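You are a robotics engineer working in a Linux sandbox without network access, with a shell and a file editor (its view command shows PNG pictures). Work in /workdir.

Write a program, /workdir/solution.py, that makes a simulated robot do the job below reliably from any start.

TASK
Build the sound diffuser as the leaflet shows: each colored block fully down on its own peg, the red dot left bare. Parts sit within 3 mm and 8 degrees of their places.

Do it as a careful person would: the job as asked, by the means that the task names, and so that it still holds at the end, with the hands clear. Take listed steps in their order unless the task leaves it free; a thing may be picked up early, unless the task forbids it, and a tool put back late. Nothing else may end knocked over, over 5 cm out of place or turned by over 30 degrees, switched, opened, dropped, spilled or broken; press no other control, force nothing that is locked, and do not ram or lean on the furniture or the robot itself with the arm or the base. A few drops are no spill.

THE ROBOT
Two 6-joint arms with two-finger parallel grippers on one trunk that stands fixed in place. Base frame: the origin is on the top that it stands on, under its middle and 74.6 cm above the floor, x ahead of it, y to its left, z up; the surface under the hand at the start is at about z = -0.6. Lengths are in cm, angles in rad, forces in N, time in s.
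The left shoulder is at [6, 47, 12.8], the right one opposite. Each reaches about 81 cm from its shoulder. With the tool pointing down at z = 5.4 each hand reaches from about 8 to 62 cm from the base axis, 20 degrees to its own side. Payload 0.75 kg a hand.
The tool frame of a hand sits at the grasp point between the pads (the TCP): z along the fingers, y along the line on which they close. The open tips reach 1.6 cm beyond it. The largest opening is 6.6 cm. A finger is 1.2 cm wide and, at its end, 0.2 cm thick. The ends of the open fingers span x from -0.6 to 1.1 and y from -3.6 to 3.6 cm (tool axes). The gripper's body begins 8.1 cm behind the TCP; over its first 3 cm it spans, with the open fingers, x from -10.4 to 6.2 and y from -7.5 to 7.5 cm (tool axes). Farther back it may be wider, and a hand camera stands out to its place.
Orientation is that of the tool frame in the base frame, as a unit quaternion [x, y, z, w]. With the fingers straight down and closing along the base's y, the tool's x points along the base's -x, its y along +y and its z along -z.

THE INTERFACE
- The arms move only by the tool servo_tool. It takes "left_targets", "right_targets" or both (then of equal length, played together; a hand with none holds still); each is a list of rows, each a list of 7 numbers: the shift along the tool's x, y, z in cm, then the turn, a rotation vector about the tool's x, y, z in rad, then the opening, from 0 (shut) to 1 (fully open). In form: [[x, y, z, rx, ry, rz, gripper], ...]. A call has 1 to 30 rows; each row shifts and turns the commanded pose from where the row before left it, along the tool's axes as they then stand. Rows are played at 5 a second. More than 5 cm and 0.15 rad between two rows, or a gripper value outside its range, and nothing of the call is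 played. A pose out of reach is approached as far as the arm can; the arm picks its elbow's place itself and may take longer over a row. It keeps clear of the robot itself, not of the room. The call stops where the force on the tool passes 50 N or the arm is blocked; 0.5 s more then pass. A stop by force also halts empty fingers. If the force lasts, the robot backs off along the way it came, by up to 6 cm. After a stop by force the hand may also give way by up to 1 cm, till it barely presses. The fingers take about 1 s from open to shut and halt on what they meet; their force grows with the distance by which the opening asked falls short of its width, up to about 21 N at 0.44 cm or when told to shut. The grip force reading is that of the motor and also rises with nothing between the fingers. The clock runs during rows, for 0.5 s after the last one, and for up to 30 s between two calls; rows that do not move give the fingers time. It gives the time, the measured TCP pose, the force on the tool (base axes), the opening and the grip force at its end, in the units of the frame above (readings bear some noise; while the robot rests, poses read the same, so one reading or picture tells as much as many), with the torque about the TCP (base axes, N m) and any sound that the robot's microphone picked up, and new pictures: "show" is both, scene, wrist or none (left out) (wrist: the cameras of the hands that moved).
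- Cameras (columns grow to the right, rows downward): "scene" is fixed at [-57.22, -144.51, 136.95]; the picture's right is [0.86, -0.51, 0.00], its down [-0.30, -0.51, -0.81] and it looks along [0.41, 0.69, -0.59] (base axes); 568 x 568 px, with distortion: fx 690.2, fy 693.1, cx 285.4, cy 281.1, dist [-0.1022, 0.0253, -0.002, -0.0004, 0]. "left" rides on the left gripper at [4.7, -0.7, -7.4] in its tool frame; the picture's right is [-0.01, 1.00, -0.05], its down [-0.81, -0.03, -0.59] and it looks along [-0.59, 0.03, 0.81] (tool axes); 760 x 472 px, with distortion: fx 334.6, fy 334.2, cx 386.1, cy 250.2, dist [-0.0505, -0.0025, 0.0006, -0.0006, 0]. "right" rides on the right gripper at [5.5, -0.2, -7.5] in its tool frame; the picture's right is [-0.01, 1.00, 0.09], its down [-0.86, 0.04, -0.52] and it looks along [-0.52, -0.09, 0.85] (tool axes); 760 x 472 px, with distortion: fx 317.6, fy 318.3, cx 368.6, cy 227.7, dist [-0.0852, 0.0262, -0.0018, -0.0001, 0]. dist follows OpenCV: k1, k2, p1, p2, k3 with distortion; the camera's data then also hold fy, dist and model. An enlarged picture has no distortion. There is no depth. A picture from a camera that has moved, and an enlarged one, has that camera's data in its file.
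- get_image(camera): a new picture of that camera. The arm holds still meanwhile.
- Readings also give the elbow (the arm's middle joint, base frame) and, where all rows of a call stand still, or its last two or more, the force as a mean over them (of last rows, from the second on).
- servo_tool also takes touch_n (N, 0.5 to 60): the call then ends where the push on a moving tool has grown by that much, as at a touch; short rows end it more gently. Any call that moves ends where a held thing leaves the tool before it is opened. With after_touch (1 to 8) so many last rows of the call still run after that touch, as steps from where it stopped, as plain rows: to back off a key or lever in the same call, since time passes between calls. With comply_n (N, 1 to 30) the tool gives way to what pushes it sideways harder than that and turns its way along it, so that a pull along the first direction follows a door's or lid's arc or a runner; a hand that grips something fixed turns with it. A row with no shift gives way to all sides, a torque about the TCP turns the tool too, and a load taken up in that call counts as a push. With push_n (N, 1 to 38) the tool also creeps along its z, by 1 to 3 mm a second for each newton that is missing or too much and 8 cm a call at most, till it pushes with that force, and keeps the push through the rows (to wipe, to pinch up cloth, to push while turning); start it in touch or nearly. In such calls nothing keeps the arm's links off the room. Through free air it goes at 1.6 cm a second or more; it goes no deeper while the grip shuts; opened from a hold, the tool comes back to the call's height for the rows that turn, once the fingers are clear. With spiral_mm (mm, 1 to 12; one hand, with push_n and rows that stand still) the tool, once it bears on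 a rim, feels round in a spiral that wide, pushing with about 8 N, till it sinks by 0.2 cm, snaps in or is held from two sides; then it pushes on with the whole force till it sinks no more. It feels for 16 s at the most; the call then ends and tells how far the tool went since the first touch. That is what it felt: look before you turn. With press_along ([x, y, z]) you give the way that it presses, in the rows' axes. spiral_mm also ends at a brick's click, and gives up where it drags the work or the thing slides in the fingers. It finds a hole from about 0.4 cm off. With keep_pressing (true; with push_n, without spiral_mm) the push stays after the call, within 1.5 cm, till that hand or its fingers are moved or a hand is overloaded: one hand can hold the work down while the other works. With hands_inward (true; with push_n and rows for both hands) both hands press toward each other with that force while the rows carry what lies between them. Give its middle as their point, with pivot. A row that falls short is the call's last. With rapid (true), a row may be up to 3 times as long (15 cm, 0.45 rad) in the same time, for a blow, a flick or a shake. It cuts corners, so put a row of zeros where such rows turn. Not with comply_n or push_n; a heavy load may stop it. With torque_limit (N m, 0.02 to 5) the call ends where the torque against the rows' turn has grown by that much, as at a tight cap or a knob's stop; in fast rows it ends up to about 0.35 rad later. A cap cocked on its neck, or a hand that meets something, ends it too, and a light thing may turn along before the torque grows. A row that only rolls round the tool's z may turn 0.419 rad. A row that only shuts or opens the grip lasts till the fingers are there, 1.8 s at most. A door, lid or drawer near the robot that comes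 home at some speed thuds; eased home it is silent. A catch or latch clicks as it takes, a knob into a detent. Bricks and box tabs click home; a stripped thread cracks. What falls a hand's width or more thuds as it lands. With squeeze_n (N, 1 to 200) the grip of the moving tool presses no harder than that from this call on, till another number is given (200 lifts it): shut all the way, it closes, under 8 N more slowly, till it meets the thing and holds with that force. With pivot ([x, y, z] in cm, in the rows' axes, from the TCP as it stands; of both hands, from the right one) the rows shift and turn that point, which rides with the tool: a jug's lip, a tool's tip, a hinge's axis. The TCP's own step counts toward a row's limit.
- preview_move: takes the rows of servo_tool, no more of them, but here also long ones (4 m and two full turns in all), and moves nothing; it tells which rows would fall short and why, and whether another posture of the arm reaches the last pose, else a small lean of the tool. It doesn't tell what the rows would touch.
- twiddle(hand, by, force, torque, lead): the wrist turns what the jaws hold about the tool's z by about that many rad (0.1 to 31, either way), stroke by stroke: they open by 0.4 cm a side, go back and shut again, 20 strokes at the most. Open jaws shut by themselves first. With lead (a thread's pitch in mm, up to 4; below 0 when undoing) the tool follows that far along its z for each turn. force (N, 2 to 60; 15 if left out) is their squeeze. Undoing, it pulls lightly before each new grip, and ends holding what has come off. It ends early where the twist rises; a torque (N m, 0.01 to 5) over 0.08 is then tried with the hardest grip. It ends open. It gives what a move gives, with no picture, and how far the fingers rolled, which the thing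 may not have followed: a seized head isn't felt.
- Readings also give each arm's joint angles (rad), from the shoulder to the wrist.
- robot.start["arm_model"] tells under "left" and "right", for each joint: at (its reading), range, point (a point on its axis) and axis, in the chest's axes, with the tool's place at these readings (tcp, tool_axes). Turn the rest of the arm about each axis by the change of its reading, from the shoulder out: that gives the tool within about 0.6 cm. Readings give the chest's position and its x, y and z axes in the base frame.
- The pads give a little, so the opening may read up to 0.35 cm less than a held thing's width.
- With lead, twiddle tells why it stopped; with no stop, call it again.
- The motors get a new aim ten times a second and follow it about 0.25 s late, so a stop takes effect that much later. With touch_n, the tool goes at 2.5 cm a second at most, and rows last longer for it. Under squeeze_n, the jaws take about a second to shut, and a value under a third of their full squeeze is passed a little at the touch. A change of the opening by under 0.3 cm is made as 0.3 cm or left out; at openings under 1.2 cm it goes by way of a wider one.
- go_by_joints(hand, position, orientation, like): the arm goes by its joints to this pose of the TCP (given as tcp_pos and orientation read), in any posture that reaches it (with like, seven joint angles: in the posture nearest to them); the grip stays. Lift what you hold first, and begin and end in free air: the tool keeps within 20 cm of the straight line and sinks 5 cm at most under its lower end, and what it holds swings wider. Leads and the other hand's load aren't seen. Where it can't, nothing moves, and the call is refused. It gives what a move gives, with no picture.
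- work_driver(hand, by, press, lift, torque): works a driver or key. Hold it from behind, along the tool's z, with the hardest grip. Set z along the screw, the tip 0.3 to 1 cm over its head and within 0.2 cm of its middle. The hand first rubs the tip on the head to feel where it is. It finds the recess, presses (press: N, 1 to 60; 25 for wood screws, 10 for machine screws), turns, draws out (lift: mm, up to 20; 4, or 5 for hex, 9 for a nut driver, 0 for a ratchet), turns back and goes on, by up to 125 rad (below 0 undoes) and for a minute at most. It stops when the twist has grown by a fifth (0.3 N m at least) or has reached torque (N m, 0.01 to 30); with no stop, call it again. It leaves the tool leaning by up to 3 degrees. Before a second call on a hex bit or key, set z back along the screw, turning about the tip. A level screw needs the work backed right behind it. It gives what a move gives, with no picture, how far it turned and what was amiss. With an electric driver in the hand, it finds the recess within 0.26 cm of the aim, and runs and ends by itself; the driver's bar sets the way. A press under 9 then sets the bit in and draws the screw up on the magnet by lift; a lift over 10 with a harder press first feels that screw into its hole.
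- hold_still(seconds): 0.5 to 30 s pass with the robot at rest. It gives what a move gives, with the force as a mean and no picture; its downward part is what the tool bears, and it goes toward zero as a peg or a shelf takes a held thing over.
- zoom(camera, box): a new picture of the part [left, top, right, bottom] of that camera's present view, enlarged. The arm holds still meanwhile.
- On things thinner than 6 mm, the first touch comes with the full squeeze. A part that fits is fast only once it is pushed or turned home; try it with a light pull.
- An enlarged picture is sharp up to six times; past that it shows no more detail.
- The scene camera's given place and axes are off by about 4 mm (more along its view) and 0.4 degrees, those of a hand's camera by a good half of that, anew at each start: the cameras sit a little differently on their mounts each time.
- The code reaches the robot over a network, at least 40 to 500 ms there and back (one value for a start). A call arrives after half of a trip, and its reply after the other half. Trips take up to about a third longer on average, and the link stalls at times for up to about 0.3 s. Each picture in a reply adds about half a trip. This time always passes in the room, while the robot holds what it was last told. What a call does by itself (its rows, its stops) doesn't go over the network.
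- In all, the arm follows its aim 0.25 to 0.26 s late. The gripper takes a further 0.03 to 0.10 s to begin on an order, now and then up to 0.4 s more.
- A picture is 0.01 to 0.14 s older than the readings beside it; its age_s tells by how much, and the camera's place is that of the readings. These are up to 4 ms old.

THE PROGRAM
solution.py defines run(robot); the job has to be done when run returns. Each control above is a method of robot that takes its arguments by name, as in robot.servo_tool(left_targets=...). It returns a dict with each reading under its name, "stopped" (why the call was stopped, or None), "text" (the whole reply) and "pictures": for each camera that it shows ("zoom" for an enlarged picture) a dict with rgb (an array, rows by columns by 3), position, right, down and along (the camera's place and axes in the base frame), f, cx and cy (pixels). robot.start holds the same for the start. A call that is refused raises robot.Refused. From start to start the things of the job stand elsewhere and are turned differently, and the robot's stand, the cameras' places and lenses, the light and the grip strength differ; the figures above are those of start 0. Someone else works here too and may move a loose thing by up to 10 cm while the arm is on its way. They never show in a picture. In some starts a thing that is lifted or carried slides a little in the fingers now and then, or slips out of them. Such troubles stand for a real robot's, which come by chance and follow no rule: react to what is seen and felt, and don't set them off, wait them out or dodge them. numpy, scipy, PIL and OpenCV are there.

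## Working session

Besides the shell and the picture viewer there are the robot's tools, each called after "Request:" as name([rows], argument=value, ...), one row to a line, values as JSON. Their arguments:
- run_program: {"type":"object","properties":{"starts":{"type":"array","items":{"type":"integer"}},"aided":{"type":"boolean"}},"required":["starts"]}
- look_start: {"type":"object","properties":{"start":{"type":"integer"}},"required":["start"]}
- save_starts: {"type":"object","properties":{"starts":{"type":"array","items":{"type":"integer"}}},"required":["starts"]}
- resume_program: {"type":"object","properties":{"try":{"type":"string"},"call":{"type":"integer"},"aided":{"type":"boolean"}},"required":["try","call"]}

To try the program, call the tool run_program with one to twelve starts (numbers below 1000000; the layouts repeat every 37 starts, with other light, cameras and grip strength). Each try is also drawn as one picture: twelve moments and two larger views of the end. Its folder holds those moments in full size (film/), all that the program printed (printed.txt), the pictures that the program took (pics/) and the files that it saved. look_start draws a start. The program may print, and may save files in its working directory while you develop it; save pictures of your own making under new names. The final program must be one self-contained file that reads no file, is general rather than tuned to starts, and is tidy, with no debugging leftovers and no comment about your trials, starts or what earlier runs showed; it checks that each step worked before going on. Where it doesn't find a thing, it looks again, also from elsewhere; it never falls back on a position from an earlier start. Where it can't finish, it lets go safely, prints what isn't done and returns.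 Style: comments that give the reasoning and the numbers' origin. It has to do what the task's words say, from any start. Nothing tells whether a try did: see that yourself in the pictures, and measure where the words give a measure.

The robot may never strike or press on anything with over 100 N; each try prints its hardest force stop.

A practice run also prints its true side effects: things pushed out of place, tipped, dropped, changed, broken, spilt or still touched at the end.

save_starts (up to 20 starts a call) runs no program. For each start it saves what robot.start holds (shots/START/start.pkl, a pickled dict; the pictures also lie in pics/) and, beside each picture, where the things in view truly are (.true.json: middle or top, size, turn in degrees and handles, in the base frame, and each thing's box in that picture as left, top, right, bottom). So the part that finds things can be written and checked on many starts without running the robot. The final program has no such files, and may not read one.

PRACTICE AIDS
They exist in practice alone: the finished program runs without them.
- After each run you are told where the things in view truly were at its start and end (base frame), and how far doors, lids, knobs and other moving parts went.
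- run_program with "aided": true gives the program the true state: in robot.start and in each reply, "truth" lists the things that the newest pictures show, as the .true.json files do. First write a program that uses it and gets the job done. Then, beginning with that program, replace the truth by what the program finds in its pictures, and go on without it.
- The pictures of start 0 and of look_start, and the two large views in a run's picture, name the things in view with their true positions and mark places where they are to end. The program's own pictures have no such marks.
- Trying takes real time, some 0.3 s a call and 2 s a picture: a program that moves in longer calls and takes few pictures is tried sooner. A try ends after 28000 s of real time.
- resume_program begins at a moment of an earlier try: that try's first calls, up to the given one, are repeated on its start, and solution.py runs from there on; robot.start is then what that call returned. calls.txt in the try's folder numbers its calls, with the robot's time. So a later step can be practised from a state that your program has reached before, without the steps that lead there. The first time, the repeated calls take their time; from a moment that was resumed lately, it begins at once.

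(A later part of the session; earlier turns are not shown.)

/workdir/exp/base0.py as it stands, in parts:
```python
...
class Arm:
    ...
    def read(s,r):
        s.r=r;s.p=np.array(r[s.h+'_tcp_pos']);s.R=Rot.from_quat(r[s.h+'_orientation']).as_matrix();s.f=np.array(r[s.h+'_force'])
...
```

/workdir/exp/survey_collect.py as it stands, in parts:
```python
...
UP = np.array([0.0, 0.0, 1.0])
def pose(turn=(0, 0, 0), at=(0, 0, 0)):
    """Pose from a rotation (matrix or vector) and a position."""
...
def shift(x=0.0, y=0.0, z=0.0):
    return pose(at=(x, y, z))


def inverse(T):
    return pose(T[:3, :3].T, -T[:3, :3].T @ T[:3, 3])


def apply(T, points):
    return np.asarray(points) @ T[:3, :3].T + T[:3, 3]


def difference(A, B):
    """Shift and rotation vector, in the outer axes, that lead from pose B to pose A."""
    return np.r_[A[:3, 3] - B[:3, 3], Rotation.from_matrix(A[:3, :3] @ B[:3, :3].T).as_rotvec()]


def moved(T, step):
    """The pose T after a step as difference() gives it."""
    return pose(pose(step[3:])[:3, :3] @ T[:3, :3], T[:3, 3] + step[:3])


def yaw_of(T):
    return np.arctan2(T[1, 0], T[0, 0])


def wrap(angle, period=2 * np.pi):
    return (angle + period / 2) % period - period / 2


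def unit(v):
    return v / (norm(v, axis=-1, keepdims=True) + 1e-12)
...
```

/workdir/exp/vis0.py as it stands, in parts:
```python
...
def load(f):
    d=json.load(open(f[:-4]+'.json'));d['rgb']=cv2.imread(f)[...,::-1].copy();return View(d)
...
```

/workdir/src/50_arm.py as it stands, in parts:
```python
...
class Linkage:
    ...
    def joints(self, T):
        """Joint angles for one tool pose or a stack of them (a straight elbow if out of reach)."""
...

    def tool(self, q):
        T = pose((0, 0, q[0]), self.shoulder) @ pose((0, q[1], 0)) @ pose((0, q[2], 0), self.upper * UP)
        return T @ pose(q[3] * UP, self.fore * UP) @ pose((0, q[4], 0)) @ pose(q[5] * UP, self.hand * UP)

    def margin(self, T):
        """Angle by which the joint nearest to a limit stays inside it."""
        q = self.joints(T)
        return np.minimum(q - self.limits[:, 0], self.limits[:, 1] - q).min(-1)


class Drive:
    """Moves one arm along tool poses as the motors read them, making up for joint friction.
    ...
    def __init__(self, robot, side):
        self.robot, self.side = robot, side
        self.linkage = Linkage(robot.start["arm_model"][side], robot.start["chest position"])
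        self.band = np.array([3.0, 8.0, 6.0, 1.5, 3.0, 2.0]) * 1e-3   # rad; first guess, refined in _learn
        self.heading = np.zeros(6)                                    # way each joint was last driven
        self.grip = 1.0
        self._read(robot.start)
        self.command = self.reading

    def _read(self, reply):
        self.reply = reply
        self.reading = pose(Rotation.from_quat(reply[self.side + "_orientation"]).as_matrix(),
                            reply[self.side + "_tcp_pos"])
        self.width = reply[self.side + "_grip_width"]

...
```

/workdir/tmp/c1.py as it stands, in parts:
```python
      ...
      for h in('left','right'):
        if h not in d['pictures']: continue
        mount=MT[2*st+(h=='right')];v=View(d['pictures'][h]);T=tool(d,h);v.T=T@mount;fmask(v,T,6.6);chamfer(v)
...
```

View /workdir/tmp/a.png

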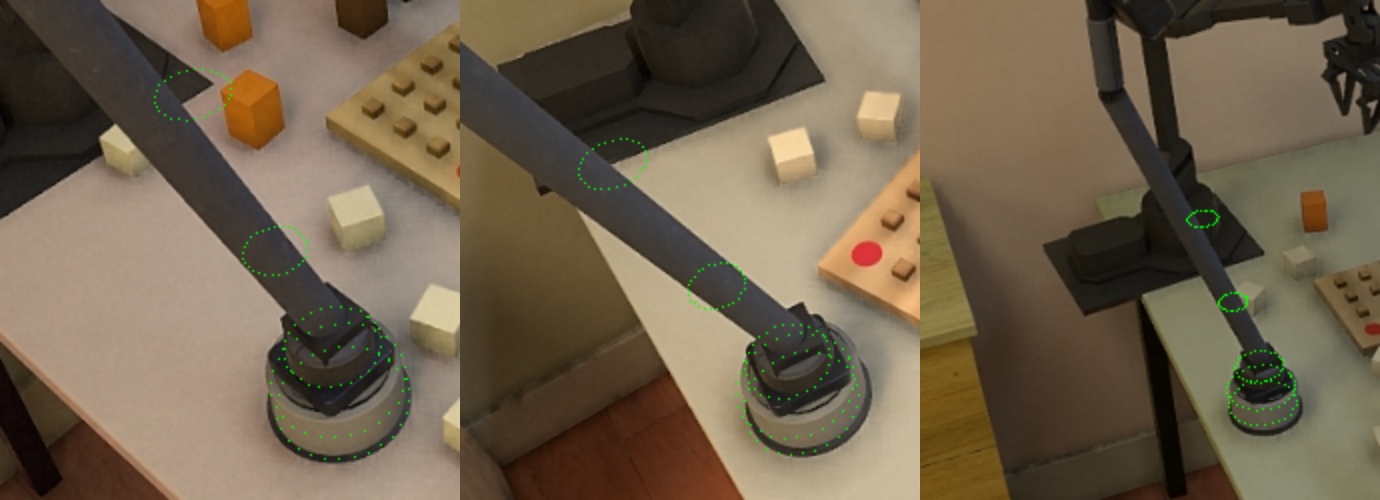

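```bash
cd /workdir; cat > src/20_shapes.py <<'E'
# ---------------------------------------------------------------- the things

# The kit's proportions in cm, measured in enlarged pictures. Its overall size is found anew by the cameras.
HEIGHT = {"cream": 3.5, "orange": 6.0, "teal": 8.5, "brown": 11.0}   # in the order of the leaflet's steps
COUNT = {"cream": 4, "orange": 4, "teal": 4, "brown": 3}             # the leaflet's parts list
BLOCK, BLOCK_ROUNDING, HOLE = 4.0, 0.08, 1.75
PANEL, SLAB, PITCH, DOT = 19.8, 2.1, 4.3, 3.0
PEG, PEG_SHOULDER, PEG_TOP, PEG_HEIGHT = 1.6, 1.0, 1.2, 1.2
CELLS = list(itertools.product(range(4), repeat=2))
DOT_CELL = (3, 0)             # this defines the axes of both the panel and its chart
PEG_CELLS = [cell for cell in CELLS if cell != DOT_CELL]
FULL_OPENING = 6.6
COLOURS = ["cream", "orange", "teal", "brown", "wood", "red", "table", "any"]
CORNERS = np.array(list(itertools.product((-1, 1), repeat=3)))


def cell_place(cell, z=0.0):
    return np.array([(cell[0] - 1.5) * PITCH, (cell[1] - 1.5) * PITCH, z])


class Shape:
    """What a rigid thing looks like.

    edges: rows of (start, end, normal of one face, normal of the other face)
    spots: (point, normal, colour) on its faces
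    boxes: (centre, half sizes) of its solid parts
    """

    def __init__(self, edges, spots=(), boxes=(), rounding=0.0):
        self.edges, self.spots, self.rounding = np.array(edges, float), list(spots), rounding
        self.boxes = np.array(boxes, float).reshape(-1, 2, 3)
        self.spot_places = np.array([spot[:2] for spot in spots], float).reshape(-1, 2, 3)
        self.spot_colours = np.array([COLOURS.index(spot[2]) for spot in spots], int)
        self.lengths = norm(self.edges[:, 1] - self.edges[:, 0], axis=1)

    def sample(self, counts):
        """So many points on each edge, each with the edge's direction and its two face normals."""
        edges = np.repeat(self.edges, counts, axis=0)
        share = np.concatenate([(np.arange(n) + 0.75) / (n + 0.5) for n in counts])[:, None]
        run = edges[:, 1] - edges[:, 0]
        return edges[:, 0] + share * run, unit(run), edges[:, 2], edges[:, 3]


def facing(sight, first, second):
    """Which edges show along the lines of sight, and which of them lie on the outline.

    The blunt edge between a peg's top and its chamfer has too little contrast unless it is on the outline.
    """
    a, b = (sight * first).sum(-1) < 0, (sight * second).sum(-1) < 0
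    faint = ((first * second).sum(-1) > 0.5) & (second[..., 2] > 0.99) & (first[..., 2] < 0.99)
    return np.where(faint, a ^ b, a | b), a ^ b


def square_prism(rings, centre=(0, 0, 0)):
    """Edges of a solid with a square section, given as (width, height) rings from the bottom up."""
    edges = []
    for quarter in range(4):
        out, side = pose(quarter * np.pi / 2 * UP)[:3, :2].T
        ends = [[centre + (out + way * side) * width / 2 + z * UP for way in (-1, 1)] for width, z in rings]
        slopes = [(a[0] - b[0]) / 2 / (b[1] - a[1]) for a, b in zip(rings, rings[1:])]
        faces = [-UP] + [unit(out + slope * UP) for slope in slopes] + [UP]
        edges += [(*ring, faces[i], faces[i + 1]) for i, ring in enumerate(ends)]
        edges.append((ends[0][1], ends[1][1], out, side))
    return edges


def block_shape(colour):
    """A block, with its origin in the middle of the face that has the hole."""
    half = np.array([BLOCK, BLOCK, HEIGHT[colour]]) / 2
    spots = []
    for axis, way in itertools.product(range(3), (-1, 1)):
        normal, a, b = np.roll(np.eye(3), -axis, axis=0)
        spots += [((way * normal + u * a + v * b + UP) * half, way * normal, colour)
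                  for u, v in itertools.product((-0.7, 0, 0.7), repeat=2) if u or v]
    return Shape(square_prism([(BLOCK, 0), (BLOCK, HEIGHT[colour])]), spots, [(half * UP, half)], BLOCK_ROUNDING)


def dot_spots(z):
    return [(cell_place(DOT_CELL, z) + 0.3 * DOT * np.array([np.cos(a), np.sin(a), 0]), UP, "red")
            for a in np.arange(8) * np.pi / 4]


def panel_shape():
    """The panel, with its origin on the table under its middle."""
    edges = square_prism([(PANEL, 0), (PANEL, SLAB)])
    boxes = [(SLAB / 2 * UP, (PANEL / 2, PANEL / 2, SLAB / 2))]
    for cell in PEG_CELLS:
        edges += square_prism([(PEG, 0), (PEG, PEG_SHOULDER), (PEG_TOP, PEG_HEIGHT)], cell_place(cell, SLAB))
        boxes.append((cell_place(cell, SLAB + PEG_SHOULDER / 2), (PEG / 2, PEG / 2, PEG_SHOULDER / 2)))
    between = np.array([-9.1, -PITCH, 0, PITCH, 9.1])
    spots = [((x, y, SLAB), UP, "wood") for x, y in itertools.product(between, repeat=2)]
    return Shape(edges, spots + dot_spots(SLAB), boxes)


def chart_shape():
    """The leaflet's FROM ABOVE drawing, at the size of the panel that it shows."""
    squares = [(np.zeros(3), PANEL)] + [(cell_place(cell), BLOCK) for cell in PEG_CELLS]
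    ring = np.array([(-1, -1, 0), (1, -1, 0), (1, 1, 0), (-1, 1, 0)]) / 2
    return Shape([(centre + width * ring[i - 1], centre + width * ring[i], UP, UP)
                  for centre, width in squares for i in range(4)], dot_spots(0))


def finger_outline(opening, way):
    """Corners of a finger's outline as its hand's camera sees it, in tool axes, from the near root to the far one."""
    outline = np.array([(1.555, 1.368, -1.5), (0.897, 0.141, 1.6), (0.897, -0.046, 1.6),
                        (-0.081, -0.046, 1.6), (-1.939, 0.43, -4.0)])
    return (outline + (0, opening / 2, 0)) * (1, way, 1)


SHAPES = {colour: block_shape(colour) for colour in HEIGHT} | {"panel": panel_shape(), "chart": chart_shape()}


class Body:
    """A thing at a pose. A block's state is 'loose' (flat on the table), 'askew', 'held' or 'seated'."""

    def __init__(self, kind, T, state="loose"):
        self.kind, self.shape, self.T, self.state = kind, SHAPES[kind], T, state
        self.cell = None          # the peg that a seated block is on
        self.failures = 0

    def middle(self, scale):
        return apply(self.T, self.shape.boxes[0, 0] * scale)


class World:
    """The kit as last seen. The panel's origin also gives the table's height."""

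    def __init__(self):
        self.scale, self.panel, self.blocks = 1.0, None, []

    @property
    def table(self):
        return self.panel.T[2, 3]

    def bodies(self):
        return ([self.panel] if self.panel else []) + self.blocks

    def in_state(self, *states):
        return [block for block in self.blocks if block.state in states]

    def missing(self, colour):
        return COUNT[colour] - sum(block.kind == colour for block in self.blocks)

    def seat(self, cell, like=None):
        """Pose of a block fully down on a peg, in the quarter turn nearest to the pose `like`."""
        T = self.panel.T @ pose(at=cell_place(cell, SLAB) * self.scale)
        return T if like is None else nearest_quarter(T, like)


def nearest_quarter(T, like):
    turn = yaw_of(inverse(T) @ like)
    return T @ pose((turn - wrap(turn, np.pi / 2)) * UP)
E
cat > src/30_view.py <<'E'
# ---------------------------------------------------------------- pictures

class View:
    """One picture of a hand's camera, with what is believed about the pose it was taken from."""

    def __init__(self, picture, reading, opening, eye):
        self.reading, self.opening, self.eye, self.tool = reading, opening, eye, reading
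        self.focal = np.array([picture["f"], picture.get("fy", picture["f"])])
        self.centre = np.array([picture["cx"], picture["cy"]])
        self.lens = np.array(picture.get("dist", np.zeros(5)))
        # The lens polynomial folds over far off the axis; it is used only as far as it keeps rising.
        r = np.linspace(0, 3, 301)
        bent = r * (1 + self.lens[0] * r ** 2 + self.lens[1] * r ** 4)
        rising = np.cumprod(np.gradient(bent, r) > 0.15) > 0
        self.radii, self.bent_radii = r[rising], bent[rising]
        self.image = cv2.GaussianBlur(np.asarray(picture["rgb"], np.float32), (0, 0), 0.7)
        self.size = np.array(self.image.shape[1::-1])
        self._map_edges()

    @property
    def camera(self):
        return self.tool @ self.eye.mount

    def project(self, points, camera=None):
        q = apply(inverse(self.camera if camera is None else camera), points)
        x, y = np.moveaxis(q[..., :2] / np.maximum(q[..., 2:], 0.05), -1, 0)
        k1, k2, p1, p2 = self.lens[:4]
        r2 = np.minimum(x * x + y * y, self.radii[-1] ** 2)
        gain = 1 + k1 * r2 + k2 * r2 * r2 + np.clip(2 * (p1 * y + p2 * x), -0.05, 0.05)
        return np.stack([x * gain + p2 * r2, y * gain + p1 * r2], -1) * self.focal + self.centre

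    def rays(self, pixels):
        bent = (np.asarray(pixels) - self.centre) / self.focal
        flat = unit(bent) * np.interp(norm(bent, axis=-1, keepdims=True), self.bent_radii, self.radii)
        return unit(np.concatenate([flat, np.ones_like(flat[..., :1])], -1)) @ self.camera[:3, :3].T

    def at_height(self, pixels, z):
        rays, origin = self.rays(pixels), self.camera[:3, 3]
        return origin + rays * ((z - origin[2]) / np.minimum(rays[..., 2], -0.02))[..., None]

    def index(self, pixels):
        """Row and column indices; pixels outside the picture land on its rim, which counts as blind."""
        pixels = np.clip(np.round(pixels), 0, self.size - 1).astype(int)
        return pixels[..., 1], pixels[..., 0]

    def _map_edges(self):
        """Thin colour edges, and for twelve directions the distance to the nearest edge running that way."""
        image = cv2.GaussianBlur(self.image, (0, 0), 0.8)
        gx, gy = cv2.Sobel(image, -1, 1, 0), cv2.Sobel(image, -1, 0, 1)
        xx, yy, xy = (gx * gx).sum(2), (gy * gy).sum(2), (gx * gy).sum(2)
        across = np.arctan2(2 * xy, xx - yy) / 2
        strength = 500 * np.sqrt(xx + yy) / (image.mean(2) + 60)
        floor = max(45, 2.5 * np.median(strength))   # most pixels are plain, so the median is the grain
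        self.edges = cv2.Canny((strength * np.cos(across)).astype(np.int16),
                               (strength * np.sin(across)).astype(np.int16), floor, 2 * floor, L2gradient=True) > 0
        self.distances = np.empty((12, *self.edges.shape), np.float16)
        for k in range(12):
            others = np.ones(self.edges.shape, np.uint8)
            others[self.edges] = abs(wrap(across[self.edges] + np.pi / 2 - k * np.pi / 12, np.pi)) > 0.3
            self.distances[k] = np.minimum(cv2.distanceTransform(others, cv2.DIST_L2, 3), 200)

    def edge_match(self, pixels, tangents, spread):
        """Near 1 where an edge runs along the tangent within `spread` pixels, else near 0."""
        k = np.round(np.arctan2(tangents[..., 1], tangents[..., 0]) * 12 / np.pi).astype(int) % 12
        inside = ((pixels > 0) & (pixels < self.size - 1)).all(-1)
        return inside * np.exp(-0.5 * (self.distances[(k, *self.index(pixels))].astype(float) / spread) ** 2)

    def nearest_edges(self, pixels, tangents, reach):
        """Sub-pixel offset of the likeliest edge across each tangent (NaN for none), and the normals."""
        normals = tangents[:, ::-1] * (-1, 1)
        if not len(pixels):
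            return np.zeros(0), normals
        steps = np.arange(-reach - 1, reach + 1.1, 0.5)
        lines = pixels[:, None] + steps[:, None] * normals[:, None]
        profile = np.mean([cv2.remap(self.image, (lines + along * tangents[:, None]).astype(np.float32), None,
                                     cv2.INTER_CUBIC, borderMode=cv2.BORDER_REPLICATE)
                           for along in (-2.4, -0.8, 0.8, 2.4)], axis=0)
        slope = norm(profile[:, 2:] - profile[:, :-2], axis=2)
        before, peak, after, steps = slope[:, :-2], slope[:, 1:-1], slope[:, 2:], steps[2:-2]
        # Ripples beside a strong edge come from the camera's sharpening and are no edges.
        floor = np.maximum(2.5, 0.2 * slope.max(1, keepdims=True))
        merit = ((peak > before) & (peak >= after) & (peak > floor)) * np.sqrt(peak) * np.exp(-2 * (steps / reach) ** 2)
        best = np.arange(len(pixels)), merit.argmax(1)
        offset = steps[best[1]] + 0.25 * (before - after)[best] / np.minimum((before - 2 * peak + after)[best], -1e-6)
        return np.where(merit[best] > 0, offset, np.nan), normals

    def prepare(self):
        """Mark what the fingers hide, and sort the pixels into generous, overlapping colour classes."""
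        blind = np.ones(self.edges.shape, np.uint8)
        blind[1:-1, 1:-1] = 0
        for way in (-1, 1):
            corners = np.vstack([(2.9, way * (self.opening / 2 + 2.5), -4.6), finger_outline(self.opening, way)])
            ring = self.project(np.linspace(corners[:-1], corners[1:], 8, axis=1).reshape(-1, 3), self.eye.mount)
            beyond = [6 * ring[-1] - 5 * ring[-8], self.centre + (3000 * way, 3000), 3 * ring[0] - 2 * ring[15]]
            cv2.fillPoly(blind, [np.vstack([ring, beyond]).astype(np.int32)], 1)
        rows, columns = np.indices(blind.shape)
        blind[np.hypot(columns - self.centre[0], rows - self.centre[1]) > 0.97 * self.bent_radii[-1] * self.focal[0]] = 1
        self.blind = grown(blind, 4)
        self.classes = colour_classes(cv2.GaussianBlur(self.image, (0, 0), 1.0) / self.eye.white)

    def silhouette(self, bodies, scale):
        mask = np.zeros(self.edges.shape, np.uint8)
        for body in bodies:
            points = apply(body.T, body.shape.sample(np.ceil(body.shape.lengths).astype(int))[0] * scale)
            points = np.vstack([points, apply(body.T, (body.shape.boxes[0, 0] + CORNERS * body.shape.boxes[0, 1]) * scale)])
            points = points[(points - self.camera[:3, 3]) @ self.camera[:3, 2] > 1]
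            if len(points):
                cv2.fillConvexPoly(mask, cv2.convexHull(np.round(self.project(points)).astype(np.int32)), 1)
        return mask > 0


def grown(mask, pixels):
    disc = cv2.getStructuringElement(cv2.MORPH_ELLIPSE, (2 * pixels + 1,) * 2)
    return cv2.dilate(mask.astype(np.uint8), disc) > 0


def blobs(mask, least):
    """The pixels (column, row) of each patch of the mask with at least that area, the largest first."""
    _, labels, stats, _ = cv2.connectedComponentsWithStats(grown(~grown(~mask, 2), 2).astype(np.uint8))
    order = [i for i in np.argsort(-stats[:, 4]) if i and stats[i, 4] >= least]
    return [np.argwhere(labels == i)[:, ::-1] for i in order]


def colour_classes(relative):
    """Masks in the order of COLOURS, from colours divided by the table's, which cancels the light's tint.

    The bounds are in log ratios and lie between the clusters that the things' pixels form.
    """
    r, g, b = np.moveaxis(np.log(relative + 0.04), -1, 0)
    reddish, yellowish, light = r - g, g - b, np.maximum(r, g)
    warm = reddish + yellowish
    return np.array([
        (yellowish > 0.06) & (yellowish < 0.45) & (reddish > -0.15) & (reddish < 0.2) & (light > -1.0),
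        (reddish > 0.28) & (warm > np.maximum(0.8, 0.45 - light)) & (yellowish > 0.25),
        reddish < -0.25,
        (reddish > 0.13) & (reddish < 0.65) & (light < -0.25) & (warm < 0.7 - light) & (yellowish > -0.03),
        (reddish > 0.03) & (reddish < 0.45) & (yellowish > 0.1) & (light > -0.7),
        (reddish > 0.55) & (yellowish < 0.75 * reddish - 0.2) & (light > -1.0),
        (abs(reddish) < 0.12) & (abs(yellowish) < 0.1) & (light > -0.9),
        light > -np.inf])


class Eye:
    """A hand's camera: how it sits on the tool, and how the tool's true pose differs from its reading.

    That difference is a linear model learnt from the pictures by a Kalman filter. Its last six
    states hold what the model leaves unexplained at the present posture; they fade as the arm moves on.
    """

    LOCAL = np.array([0.12] * 3 + [0.006] * 3)    # cm, rad: spread of the unexplained part
    PLAY = np.array([0.03] * 3 + [0.0015] * 3)    # spread from one picture to the next

    def __init__(self, drive, picture):
        self.drive = drive
        axes = Rotation.from_matrix(np.c_[picture["right"], picture["down"], picture["along"]]).as_matrix()
        self.mount = inverse(drive.reading) @ pose(axes, picture["position"])
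        self.white = None
        # Spreads: turn and shift by joint offsets, offsets fixed in the base and in the tool, local part.
        spread = np.r_[[0.025] * 6, [0.004] * 6, [0.15] * 3, [0.01] * 3, [0.08] * 3, [0.005] * 3, self.LOCAL]
        self.state, self.covariance = np.zeros(30), np.diag(spread ** 2)
        self.posture = drive.linkage.joints(drive.reading)

    def view(self):
        drive = self.drive
        picture = drive.reply.get("pictures", {}).get(drive.side)
        picture = picture or drive.robot.get_image(camera=drive.side)["pictures"][drive.side]
        return View(picture, drive.reading, drive.width, self)

    def set_up(self, views):
        """Correct the mount by the outline of the hand's own fingers, and take the table's colour as white."""
        lines = np.array([np.linspace(outline[i], outline[i + 1], 14)[1:-1] for i in (0, 2, 3)
                          for outline in (finger_outline(views[0].opening, way) for way in (-1, 1))])
        points, runs = lines.reshape(-1, 3), np.gradient(lines, axis=1).reshape(-1, 3)
        given, lens = self.mount, views[0]
        spread = np.array([0.2, 0.2, 0.25, 0.004, 0.004, 0.008])   # the mounts' stated error
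        tangents = unit(lens.project(points + 0.01 * runs, given) - lens.project(points, given))

        def merit(steps, blur):
            pixels = lens.project(displaced(points, steps, given[:3, 3]), given)
            return np.mean([view.edge_match(pixels, tangents, blur).sum(1) for view in views], axis=0)

        step = climb(merit, np.diag(spread ** 2), (10, 7, 5, 3, 2))
        for reach in (4, 3, 2):
            pixels = lens.project(points, moved(given, step))
            found = [view.nearest_edges(pixels, tangents, reach) for view in views]
            offsets, normals = np.ma.median(np.ma.masked_invalid([f[0] for f in found]), axis=0), found[0][1]
            usable = ((pixels > 4) & (pixels < lens.size - 5)).all(1)
            weights = usable / np.hypot(0.4, offsets.filled(1e3))
            slopes = np.stack([((lens.project(points, moved(given, step + 1e-4 * d)) - pixels) * normals).sum(1) / 1e-4
                               for d in np.eye(6)], 1)
            step += np.linalg.lstsq(np.vstack([slopes * weights[:, None], np.diag(1 / spread)]),
                                    np.r_[offsets.filled(0) * weights, -step / spread], rcond=None)[0]
        self.mount = moved(given, step)
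        # Most of what lies ahead of the fingers is table: its colour is the mode of those pixels.
        shades = np.log(np.vstack([view.image[:view.size[1] // 3:6, ::6].reshape(-1, 3) for view in views]) + 1)
        mode = np.median(shades, axis=0)
        for window in (0.15, 0.1, 0.07, 0.05):
            off = shades - mode
            mode = np.median(shades[(np.ptp(off, axis=1) < window) & (off[:, 1] > -0.4)], axis=0)
        self.white = np.exp(mode).astype(np.float32)

    def model(self, reading):
        """The matrix that turns the filter's state into the pose error at a reading."""
        axes, origins = self.drive.linkage.axes(self.drive.linkage.joints(reading))
        return np.hstack([np.vstack([np.zeros((3, 6)), axes.T]),
                          np.vstack([np.cross(axes, reading[:3, 3] - origins).T, np.zeros((3, 6))]),
                          np.eye(6), np.kron(np.eye(2), reading[:3, :3]), np.eye(6)])

    def _kept(self, reading):
        return np.exp(-norm(self.drive.linkage.joints(reading) - self.posture) / 1.5)

    def move_on(self, reading):
        kept = np.r_[np.ones(24), [self._kept(reading)] * 6]
        self.state, self.covariance = self.state * kept, self.covariance * np.outer(kept, kept)
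        self.covariance[24:, 24:] += np.diag((1 - kept[24:] ** 2) * self.LOCAL ** 2)
        self.posture = self.drive.linkage.joints(reading)

    def error(self, reading):
        return self.model(reading) @ (self.state * np.r_[np.ones(24), [self._kept(reading)] * 6])

    def expect(self, views):
        """Model matrix, mean and covariance of the pose errors of several views together."""
        model = np.vstack([self.model(view.reading) for view in views])
        own = np.tile(self.PLAY if len(views) == 1 else self.LOCAL, len(views))
        return model, model @ self.state, model @ self.covariance @ model.T + np.diag(own ** 2)

    def learn(self, views, covariance):
        """Take in the views' fitted poses, whose errors are known to within that covariance."""
        model, mean, before = self.expect(views)
        gain = self.covariance @ model.T @ np.linalg.inv(before)
        self.state = self.state + gain @ (np.concatenate([difference(v.tool, v.reading) for v in views]) - mean)
        self.covariance = self.covariance - gain @ (before - covariance) @ gain.T
        self.covariance = (self.covariance + self.covariance.T) / 2


def displaced(points, steps, pivot):
    """Where the points seem to go when the camera makes each of the small steps about the pivot."""
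    return points - steps[:, None, :3] - np.cross(steps[:, None, 3:], points - pivot)


def climb(merit, covariance, blurs, tries=500):
    """Cross-entropy search for the step with the best merit(steps, blur), as the blur narrows."""
    random, best = np.random.default_rng(0), np.zeros(len(covariance))
    for blur in blurs:
        steps = np.vstack([best, random.multivariate_normal(best, covariance, tries, check_valid="ignore")])
        elite = steps[np.argsort(-merit(steps, blur))[:tries // 15]]
        best, covariance = elite[:4].mean(0), 1.3 * np.cov(elite.T)
    return best
E
cat > src/35_fit.py <<'E'
# ---------------------------------------------------------------- fitting models to edges

def unhidden(view, points, bodies, scale):
    """Which points show in the view: inside the picture, beside the fingers and behind none of the bodies."""
    shown = ~view.blind[view.index(view.project(points))]
    for body in bodies:
        back = inverse(body.T)
        origin = apply(back, view.camera[:3, 3])
        rays = apply(back, points[shown])[:, None] - origin + 1e-9
        centres, halves = body.shape.boxes[:, 0] * scale - origin, body.shape.boxes[:, 1] * scale - 0.09
        a, b = (centres - halves) / rays, (centres + halves) / rays
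        enter, leave = np.minimum(a, b).max(2), np.maximum(a, b).min(2)
        shown[shown] = ~((enter < leave) & (enter < 1) & (leave > 0)).any(1)
    return shown


def visible_edges(view, bodies, screens, scale, spacing=7):
    """Points on the bodies' edges, some pixels apart, that the screens don't hide.

    Returns for each its body's number, its place, its pixel and the edge's direction in the picture.
    """
    parts = []
    for number, body in enumerate(bodies):
        shape = body.shape
        ends = view.project(apply(body.T, shape.edges[:, :2] * scale))
        counts = np.clip(norm(ends[:, 0] - ends[:, 1], axis=1) / spacing, 0, 50).astype(int)
        points, runs, first, second = shape.sample(counts)
        sight = points * scale - apply(inverse(body.T), view.camera[:3, 3])
        shown, outline = facing(sight, first, second)
        # A rounded edge shows where the line of sight grazes it, or else midway between its faces.
        graze = unit(np.cross(runs, sight))
        graze *= np.sign((graze * (first + second)).sum(1, keepdims=True))
        points = points + shape.rounding * (np.where(outline[:, None], graze, unit(first + second)) - first - second)
        parts.append((np.full(shown.sum(), number), apply(body.T, points[shown] * scale), runs[shown] @ body.T[:3, :3].T))
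    owners, points, runs = (np.concatenate(part) for part in zip(*parts))
    shown = unhidden(view, points, screens, scale)
    pixels = view.project(points[shown])
    return owners[shown], points[shown], pixels, unit(view.project((points + 0.01 * runs)[shown]) - pixels)


def edge_equations(view, bodies, screens, scale, reach):
    """Weighted linear equations slope . (shift of a point) = offset, that would bring model edges onto seen ones."""
    owners, points, pixels, tangents = visible_edges(view, bodies, screens, scale)
    offsets, normals = view.nearest_edges(pixels, tangents, reach)
    slopes = np.stack([((view.project(points + 1e-3 * d) - pixels) * normals).sum(1) / 1e-3 for d in np.eye(3)], 1)
    found = ~np.isnan(offsets)
    # Cauchy weights keep stray edges out. Neighbouring errors are alike, so each counts as a whole pixel.
    weights = 1 / np.hypot(1, offsets[found] * 4 / reach)
    return owners[found], points[found], slopes[found] * weights[:, None], offsets[found] * weights


def about(points, slopes, pivots):
    """The equations' slopes for a shift and a turn about the pivots."""
    return np.hstack([slopes, np.cross(points - pivots, slopes)])


def fit_body(view, body, screens, scale, slack, reaches=(4, 3, 2, 2)):
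    """Move one body, by about its slack (cm, rad) at most, until its edges lie on the picture's."""
    start, centre = body.T, pose(at=body.shape.edges[:, :2].mean((0, 1)) * scale)
    for reach in reaches:
        _, points, slopes, offsets = edge_equations(view, [body], screens, scale, reach)
        middle = body.T @ centre
        step = np.linalg.lstsq(np.vstack([about(points, slopes, middle[:3, 3]), np.diag(1 / np.array(slack))]),
                               np.r_[offsets, difference(start @ centre, middle) / slack], rcond=None)[0]
        body.T = moved(middle, step) @ inverse(centre)


# How far (cm, rad) a body may lie from where it is expected. A seated block has the play of its hole.
SLACK = {"loose": np.array([0.15, 0.15, 0.003, 3e-4, 3e-4, 0.03]),
         "seated": np.array([0.05, 0.05, 0.01, 0.002, 0.002, 0.03]),
         "askew": np.array([0.5, 0.5, 0.5, 0.1, 0.1, 0.1]),
         "panel": np.array([0.1, 0.1, 0.003, 1e-4, 1e-4, 0.006])}


def adjust(world, views, reaches, surveying=False):
    """Fit the views' poses and the things' places together; when surveying, also the kit's size and the table.

    Returns for each eye its views and the covariance of their poses.
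    """
    bodies = [body for body in world.bodies() if body.state != "held"]
    starts, first = [body.T for body in bodies], 6 * len(views)
    size = first + 6 * len(bodies) + 1
    groups = {}
    for i, view in enumerate(views):
        groups.setdefault(view.eye, []).append(i)
    groups = {eye: ([views[i] for i in own], (6 * np.c_[own] + np.arange(6)).ravel()) for eye, own in groups.items()}
    for reach in reaches:
        normal, pull = np.zeros((size, size)), np.zeros(size)
        origins = np.array([body.T[:3, 3] for body in bodies])
        for i, view in enumerate(views):
            owners, points, slopes, offsets = edge_equations(view, bodies, world.bodies(), world.scale, reach)
            J = np.zeros((len(owners), size))
            J[:, 6 * i:6 * i + 6] = -about(points, slopes, view.tool[:3, 3])
            np.put_along_axis(J, first + 6 * owners[:, None] + np.arange(6), about(points, slopes, origins[owners]), 1)
            J[:, -1] = (slopes * (points - origins[owners])).sum(1) / world.scale
            normal, pull = normal + J.T @ J, pull + J.T @ offsets
        for eye, (own, columns) in groups.items():
            _, mean, covariance = eye.expect(own)
            weight = np.linalg.inv(covariance)
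            normal[np.ix_(columns, columns)] += weight
            pull[columns] += weight @ (mean - np.concatenate([difference(v.tool, v.reading) for v in own]))
        for i, (body, start) in enumerate(zip(bodies, starts)):
            J = np.zeros((6, size))
            J[:, first + 6 * i:first + 6 * i + 6] = np.eye(6)
            slack, expected = SLACK[body.state].copy(), start
            if body is world.panel:
                slack = np.array([3, 3, 1, 1e-4, 1e-4, 0.2]) if surveying else SLACK["panel"]
            elif body.state == "seated":     # it rides on the panel
                expected = world.seat(body.cell, body.T)
                J[:, first:first + 6] = -np.eye(6)
                J[:3, first + 5] = -np.cross(UP, origins[i] - origins[0])
            elif surveying:                  # it stands on the same table as the panel
                slack[[0, 1, 5]], expected = (3, 3, 0.3), shift(z=world.table - starts[0][2, 3]) @ start
                J[2, first + 2] = -1
            J /= slack[:, None]
            normal, pull = normal + J.T @ J, pull + J.T @ (difference(expected, body.T) / slack)
        normal[-1, -1] += 1e2 if surveying else 1e14
        step = np.linalg.solve(normal, pull)
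        for view, own in zip(views, step[:first].reshape(-1, 6)):
            view.tool = moved(view.tool, own)
        for body, own in zip(bodies, step[first:-1].reshape(-1, 6)):
            body.T = moved(body.T, own)
        world.scale += step[-1]
    covariance = np.linalg.inv(normal)
    return {eye: (own, covariance[np.ix_(columns, columns)]) for eye, (own, columns) in groups.items()}


def align(world, view):
    """Coarse search, within what the eye expects, for the pose from which the known things look as pictured."""
    _, mean, covariance = view.eye.expect([view])
    view.tool = moved(view.reading, mean)
    bodies = [body for body in world.bodies() if body.state != "held"]
    _, points, _, tangents = visible_edges(view, bodies, world.bodies(), world.scale, spacing=12)
    covariance = covariance + np.diag((Eye.LOCAL / 2) ** 2)
    weight = np.linalg.inv(covariance)

    def merit(steps, blur):
        match = view.edge_match(view.project(displaced(points, steps, view.tool[:3, 3])), tangents, blur)
        return match.sum(1) - ((steps @ weight) * steps).sum(1)

    if len(points) > 15:
        view.tool = moved(view.tool, climb(merit, 1.5 * covariance, (8, 5, 3.5, 2.5, 1.5)))


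def evidence(view, body, screens, scale):
    """How many of a body's edge points should show, the share that does, and the share of spots in its colour."""
    _, _, pixels, tangents = visible_edges(view, [body], screens, scale)
    found = abs(view.nearest_edges(pixels, tangents, 2)[0]) < 1.2
    found &= view.edge_match(pixels, tangents, 2) > 0.3
    spots, normals = apply(body.T, body.shape.spot_places[:, 0] * scale), body.shape.spot_places[:, 1] @ body.T[:3, :3].T
    shown = ((unit(spots - view.camera[:3, 3]) * normals).sum(1) < -0.15) & unhidden(view, spots, screens, scale)
    right = view.classes[(body.shape.spot_colours[shown], *view.index(view.project(spots[shown])))]
    return len(found), found.sum() / max(len(found), 1), right.mean() if len(right) > 3 else np.nan
E
cat > src/40_find.py <<'E'
# ---------------------------------------------------------------- finding things

def rate(view, shape, poses, scale, blur, covered=None):
    """How well a shape at each of many poses fits the picture's edges and colours (1 at best).

    Parts in the covered pixels, where other things may stand in front, earn a little whatever shows there.
    """
    covered = view.blind if covered is None else covered | view.blind
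    points, runs, first, second = shape.sample(np.round(shape.lengths / 1.5).astype(int))
    ratings = []
    for some in np.array_split(poses, len(poses) * len(points) // 200000 + 1):
        turns, places = np.swapaxes(some[:, :3, :3], 1, 2), some[:, None, :3, 3]
        eyes = (view.camera[:3, 3] - places) @ some[:, :3, :3]
        shown, outline = facing(points * scale - eyes, first, second)
        weights = shown * 1.0 + outline
        pixels = view.project(points * scale @ turns + places)
        match = view.edge_match(pixels, view.project((points * scale + 0.05 * runs) @ turns + places) - pixels, blur)
        edges = (weights * np.where(covered[view.index(pixels)], 0.35, match)).sum(1) / (weights.sum(1) + 1e-9)
        spots = shape.spot_places[:, 0] * scale
        weights = np.maximum((unit(eyes - spots) * shape.spot_places[:, 1]).sum(2), 0)
        at = view.index(view.project(spots @ turns + places))
        match = np.where(covered[at], 0.5, view.classes[(shape.spot_colours, *at)])
        ratings.append(0.6 * edges + 0.4 * (weights * match).sum(1) / (weights.sum(1) + 1e-9))
    return np.concatenate(ratings)


def poses_through(turns, anchor, places):
    """Poses with the given rotations that put the thing's point `anchor` at the given places."""
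    poses = np.tile(np.eye(4), (len(turns), 1, 1))
    poses[:, :3, :3] = turns.as_matrix()
    poses[:, :3, 3] = places - turns.apply(anchor)
    return poses


def best_pose(view, shape, guesses, scale, spread, anchor, covered=None, keep=3):
    """Refine the best few guesses by steps of that spread about the anchor. Returns rating and pose."""
    results = []
    for guess in guesses[np.argsort(-rate(view, shape, guesses, scale, 4, covered))[:keep]]:
        def stepped(steps, guess=guess):
            turns = Rotation.from_rotvec(steps[:, 3:]) * Rotation.from_matrix(guess[:3, :3])
            return poses_through(turns, anchor, apply(guess, anchor) + steps[:, :3])

        step = climb(lambda steps, blur: rate(view, shape, stepped(steps), scale, blur, covered),
                     np.diag(np.square(spread)), (4, 3, 2, 1.5), tries=60 * np.count_nonzero(spread))
        refined = stepped(step[None])
        results.append((rate(view, shape, refined, scale, 1.5, covered)[0], refined[0]))
    return max(results, key=lambda result: result[0])


def red_dots(view):
    """Round red patches: the ray to each and the distance at which a dot of the kit's size would look like it."""
    dots = []
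    for pixels in blobs(view.classes[COLOURS.index("red")] & ~view.blind, 40):
        rays = view.rays(pixels)
        narrow, wide = 4 * np.sqrt(np.linalg.eigvalsh(np.cov(rays.T))[1:])   # a disc's diameter is 4 sigma
        filled = len(pixels) / (4 * np.pi * np.sqrt(np.linalg.det(np.cov(pixels.T))))
        if filled > 0.95 and narrow > 0.5 * wide and wide < 0.3:
            dots.append((unit(rays.mean(0)), DOT / wide))
    return dots


def find_by_dot(view, kind, turns, dot_height, plausible):
    """The panel or its chart, at the kit's nominal size, in one of the turns about a red dot. Returns merit and body."""
    best, anchor = (0, None), cell_place(DOT_CELL, dot_height)
    stretch = np.random.default_rng(0).normal(1, 0.05, (len(turns), 1))
    for ray, distance in red_dots(view):
        if not plausible(view.camera[:3, 3] + ray * distance):
            continue
        guesses = poses_through(turns, anchor, view.camera[:3, 3] + ray * distance * stretch)
        rating, T = best_pose(view, SHAPES[kind], guesses, 1, (0.3, 0.3, 0.5, 0.06, 0.06, 0.04), anchor, keep=2)
        if rating > 0.5:
            body = Body(kind, T)
            fit_body(view, body, [body], 1, (5, 5, 5, 0.3, 0.3, 0.3), (5, 4, 3, 2, 2))
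            count, share, _ = evidence(view, body, [body], 1)
            if share > 0.65 and count * (share - 0.5) > best[0]:
                best = count * (share - 0.5), body
    return best


def find_panel(view):
    turns = Rotation.from_euler("z", np.linspace(0, 2 * np.pi, 720)[:, None])
    return find_by_dot(view, "panel", turns, SLAB, lambda dot: abs(dot[2] - SLAB) < 9)


def find_chart(view):
    """The leaflet leans back by about 30 degrees and faces the robot; its chart may be drawn any way round."""
    random = np.random.default_rng(0)
    turns = Rotation.from_euler("ZXZ", np.c_[random.normal(-np.pi / 2, 0.15, 2000), random.normal(np.pi / 3, 0.05, 2000),
                                             np.arange(2000) * np.pi / 2])
    # The drawing is smaller than the panel, so at full size it seems to lie under the table.
    return find_by_dot(view, "chart", turns, 0, lambda dot: -35 < dot[2] < -3)


def read_chart(view, chart):
    """For each peg, the share of its square in the chart that shows each of the blocks' colours."""
    grid = np.array([(x, y, 0) for x, y in itertools.product(np.linspace(-1.2, 1.2, 5), repeat=2)])
    squares = apply(chart.T, np.array([cell_place(cell) + grid for cell in PEG_CELLS]))
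    # The paper beside the drawing serves as white, since the leaning sheet is lit otherwise than the table.
    margin = apply(chart.T, [(way * 0.58 * PANEL, y, 0) for way in (-1, 1) for y in np.linspace(-8, 8, 12)])
    paper = view.image[view.index(view.project(margin))]
    paper = np.median(paper[paper.sum(1) >= np.median(paper.sum(1))], axis=0)
    at = view.index(view.project(squares))
    r, g, b = np.moveaxis(np.log(view.image[at] / paper + 0.04), -1, 0)
    teal, orange = r - g < -0.25, (r - b > 0.7) & (r > -0.65)
    cream = ~teal & ~orange & (g > -0.7)
    return (np.array([cream, orange & ~teal, teal, ~(teal | orange | cream)]) & ~view.blind[at]).mean(2).T


def find_blocks(world, view, colour, fallen=False):
    """Blocks of that colour in the picture that the world doesn't hold yet, as (merit, body), the best first."""
    shape, scale, random, found = SHAPES[colour], world.scale, np.random.default_rng(0), []
    middle, covered = shape.boxes[0, 0] * scale, grown(view.silhouette(world.blocks, scale), 2)
    # The panel's wood passes for cream, its pegs' dark sides for brown.
    wood = view.silhouette([world.panel], scale) & (colour == "cream")
    queue = blobs(view.classes[COLOURS.index(colour)] & ~(covered | view.blind | grown(wood, 2)), 150)
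    for pixels in itertools.islice(queue, 12):
        places = view.at_height(pixels, world.table + middle[2])
        face = (view.focal[0] * BLOCK * scale / norm(places - view.camera[:3, 3], axis=1)) ** 2
        near = within_reach(places) & (norm(places[:, :2] - view.camera[:2, 3], axis=1) < 45)
        faces = (near / face).sum()       # the patch's area, in end faces of a block
        if faces < 0.35:
            continue
        count = int(np.clip(500 * faces, 1000, 4000))
        turns = Rotation.from_euler("z", random.uniform(0, np.pi / 2, (count, 1)))
        guesses = poses_through(turns, middle, random.choice(places[near], count))
        rating, T = best_pose(view, shape, guesses, scale, (0.3, 0.3, 0, 0, 0, 0.12), middle, covered, keep=2)
        if rating < 0.6:
            continue
        body = Body(colour, T)
        screens = world.bodies() + [other for _, other in found]
        fit_body(view, body, screens, scale, SLACK["loose"] * (5, 5, 1, 1, 1, 5))
        count, share, coloured = evidence(view, body, screens, scale)
        if count >= 16 and share > 0.55 and coloured > 0.7:
            found.append((rating, body))
            covered = covered | grown(view.silhouette([body], scale), 2)
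            rest = np.zeros_like(covered)
            rest[view.index(pixels)] = True
            queue += blobs(rest & ~covered, 150)
    return sorted(found, key=lambda item: -item[0])


def within_reach(places):
    """The part of the table that the arms can work on: between and ahead of their stands."""
    return (places[..., 0] > -6) & (places[..., 0] < 74) & (abs(places[..., 1]) < 60)
E
python3 - <<'E'
import re
p='/workdir/src/50_arm.py';s=open(p).read()
old=s[s.index("    def tool(self, q):"):s.index("    def margin(self, T):")]
new='''    def _frames(self, q):
        steps = [pose(q[0] * UP, self.shoulder), pose((0, q[1], 0)), pose((0, q[2], 0), self.upper * UP),
                 pose(q[3] * UP, self.fore * UP), pose((0, q[4], 0)), pose(q[5] * UP, self.hand * UP)]
        return np.array(list(itertools.accumulate(steps, np.matmul)))

    def tool(self, q):
        return self._frames(q)[-1]

    def axes(self, q):
        """Each joint's axis, and a point on it."""
        frames = self._frames(q)
        return frames[np.arange(6), :3, [2, 1, 1, 2, 1, 2]], frames[:, :3, 3]

'''
open(p,'w').write(s.replace(old,new))
E
cat > exp/dev.py <<'E'
import glob,pickle,json,time,sys
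for f in sorted(glob.glob('/workdir/src/[0-8]*.py')): exec(compile(open(f).read(),f,'exec'))
np.set_printoptions(precision=2,suppress=True,linewidth=170)
def truth(st):
    th={}
    for c in ['scene','left','right']:
        for t in json.load(open(f'/workdir/shots/{st%37}/pics/000_{c}.true.json'))['things']: th[(t['name'],tuple(t['centre']))]=t
    th=[t for t in th.values() if 'block' in t['name'] or 'panel' in t['name']];p=[t for t in th if 'panel' in t['name']][0]
    w=World();s=w.scale=p['size'][0]/19.8;z0=np.mean([t['centre'][2]-HEIGHT[t['name'].split()[0]]*s/2 for t in th if t is not p])
    w.panel=Body('panel',pose((0,0,np.radians(p['yaw'])),(*p['centre'][:2],z0)));w.blocks=[Body(t['name'].split()[0],pose((0,0,np.radians(t['yaw'])),(*t['centre'][:2],z0))) for t in th if t is not p]
    return w
class Fake:
    def __init__(s,start): s.start=start
def load_survey(st):
    L=pickle.load(open(f'/workdir/runs/008_start{st}/log.pkl','rb'));r=Fake(L[0]);V=[]
    for h in('left','right'):
        d=Drive(r,h);e=Eye(d,L[0]['pictures'][h]);own=[]
        for rep in L[1:]:
            if h in rep['pictures']: d._read(rep);own.append(e.view())
        e.set_up(own)
        for v in own: v.prepare()
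        V+=own
    return V
def draw(v,bodies,scale,z=1):
    im=cv2.resize(v.image[...,::-1].astype(np.uint8),None,fx=z,fy=z)
    if bodies:
        for p in visible_edges(v,bodies,bodies,scale,4)[2]: cv2.circle(im,tuple(np.round((p+.5)*z-.5).astype(int)),1 if z>1 else 0,(0,255,0),-1)
    return im
def mont(ims,nc,f='/workdir/tmp/a.png',W=1800):
    ims=ims+[ims[0]*0]*(-len(ims)%nc);M=np.vstack([np.hstack(ims[i:i+nc]) for i in range(0,len(ims),nc)])
    if M.shape[1]>W: M=cv2.resize(M,None,fx=W/M.shape[1],fy=W/M.shape[1],interpolation=cv2.INTER_AREA)
    cv2.imwrite(f,M)
E
cat > tmp/t1.py <<'E'
exec(open('exp/dev.py').read())
MT=pickle.load(open('tmp/mounts.pkl','rb'))
for st in map(int,sys.argv[1:]):
    t=time.time();V=load_survey(st);print(st,'load',round(time.time()-t),[(difference(v.eye.mount,MT[2*st+k])[:3],v.eye.white.round()) for k,v in enumerate((V[0],V[-1]))])
    t=time.time();print(' panel',[int(find_panel(v)[0]) for v in V],round(time.time()-t))
    t=time.time();C=[find_chart(v) for v in V];print(' chart',[(i,int(c[0]),''.join('COTB'[k] for k in read_chart(v,c[1]).argmax(1))) for i,(v,c) in enumerate(zip(V,C)) if c[1]],round(time.time()-t))
E
export OMP_NUM_THREADS=1; python3 tmp/t1.py 1 4 5 6 8 > tmp/o1 & python3 tmp/t1.py 9 17 18 21 33; wait; cat tmp/o1
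```

```text
9 load 2 [(array([-0.18, -0.25,  0.52]), array([160., 149., 138.], dtype=float32)), (array([-0.01,  0.01,  0.01]), array([164., 155., 140.], dtype=float32))]
 panel [0, 42, 0, 0, 81, 92, 94, 83, 0, 40, 93, 0, 70, 0, 73, 137, 96] 4
 chart [] 1
17 load 2 [(array([-0.  ,  0.01,  0.01]), array([226., 194., 162.], dtype=float32)), (array([-0.01, -0.  , -0.01]), array([201., 193., 153.], dtype=float32))]
 panel [0, 91, 0, 0, 52, 0, 87, 88, 0, 0, 0, 0, 0, 0, 82, 0, 0] 2
 chart [] 0
18 load 2 [(array([-0.  ,  0.01,  0.01]), array([188., 180., 144.], dtype=float32)), (array([-0.01,  0.  ,  0.02]), array([227., 215., 183.], dtype=float32))]
 panel [0, 45, 0, 44, 70, 58, 62, 84, 57, 74, 26, 76, 72, 53, 73, 70, 88] 5
 chart [] 2
21 load 2 [(array([ 0.01, -0.  ,  0.  ]), array([152., 154., 134.], dtype=float32)), (array([ 0.  , -0.01, -0.  ]), array([156., 147., 130.], dtype=float32))]
 panel [82, 55, 0, 0, 70, 0, 83, 80, 107, 59, 0, 34, 73, 40, 86, 83, 107] 4
 chart [(7, 65, 'BOTCCTOBTCBOBCT')] 5
33 load 2 [(array([-0.23,  0.44,  0.66]), array([182., 179., 167.], dtype=float32)), (array([ 0.  ,  0.01, -0.01]), array([188., 183., 170.], dtype=float32))]
 panel [0, 108, 0, 22, 61, 68, 107, 119, 0, 0, 19, 0, 49, 0, 0, 47, 65] 4
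 chart [(1, 5, 'CCCCCCCCCCCCCCC'), (13, 51, 'CBOTTOBCOTCCCTC'), (14, 53, 'CBOTTOBCOTCBCTO')] 4
1 load 2 [(array([ 0.01, -0.01, -0.01]), array([234., 199., 192.], dtype=float32)), (array([ 0.01, -0.  , -0.01]), array([145., 145., 133.], dtype=float32))]
 panel [0, 60, 0, 77, 74, 58, 78, 70, 102, 0, 0, 0, 62, 0, 90, 0, 0] 3
 chart [(9, 71, 'CBOTTOBCOTCBCTO'), (10, 72, 'CBOTTOBCOTCBCTO'), (11, 57, 'BBOTBOBCOTCBCTO'), (14, 57, 'CBOTTOBCBTCBCTO'), (15, 52, 'CBOTTOBCOTCCCTO'), (16, 60, 'CBOTTOBCOTCBCTO')] 6
4 load 2 [(array([-0.01, -0.01,  0.02]), array([164., 141., 128.], dtype=float32)), (array([-0.01,  0.01,  0.03]), array([181., 174., 152.], dtype=float32))]
 panel [0, 0, 0, 15, 60, 43, 79, 87, 76, 92, 44, 44, 64, 40, 78, 68, 111] 4
 chart [] 2
5 load 2 [(array([ 0.01, -0.01, -0.01]), array([166., 161., 152.], dtype=float32)), (array([ 0.02,  0.  , -0.  ]), array([168., 152., 147.], dtype=float32))]
 panel [0, 0, 53, 73, 0, 81, 0, 0, 0, 0, 0, 40, 68, 69, 0, 111, 0] 2
 chart [] 4
6 load 2 [(array([-0., -0., -0.]), array([189., 189., 162.], dtype=float32)), (array([-0.,  0., -0.]), array([209., 190., 154.], dtype=float32))]
 panel [0, 0, 0, 82, 79, 67, 0, 74, 111, 109, 62, 63, 68, 72, 98, 91, 128] 5
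 chart [(8, 13, 'CCCCCOOCOOCCCCC')] 1
8 load 2 [(array([-0.  ,  0.01,  0.03]), array([224., 199., 188.], dtype=float32)), (array([-0.01,  0.01,  0.02]), array([211., 205., 171.], dtype=float32))]
 panel [0, 0, 0, 0, 58, 10, 93, 94, 71, 77, 41, 54, 39, 45, 59, 75, 95] 5
 chart [] 1
```

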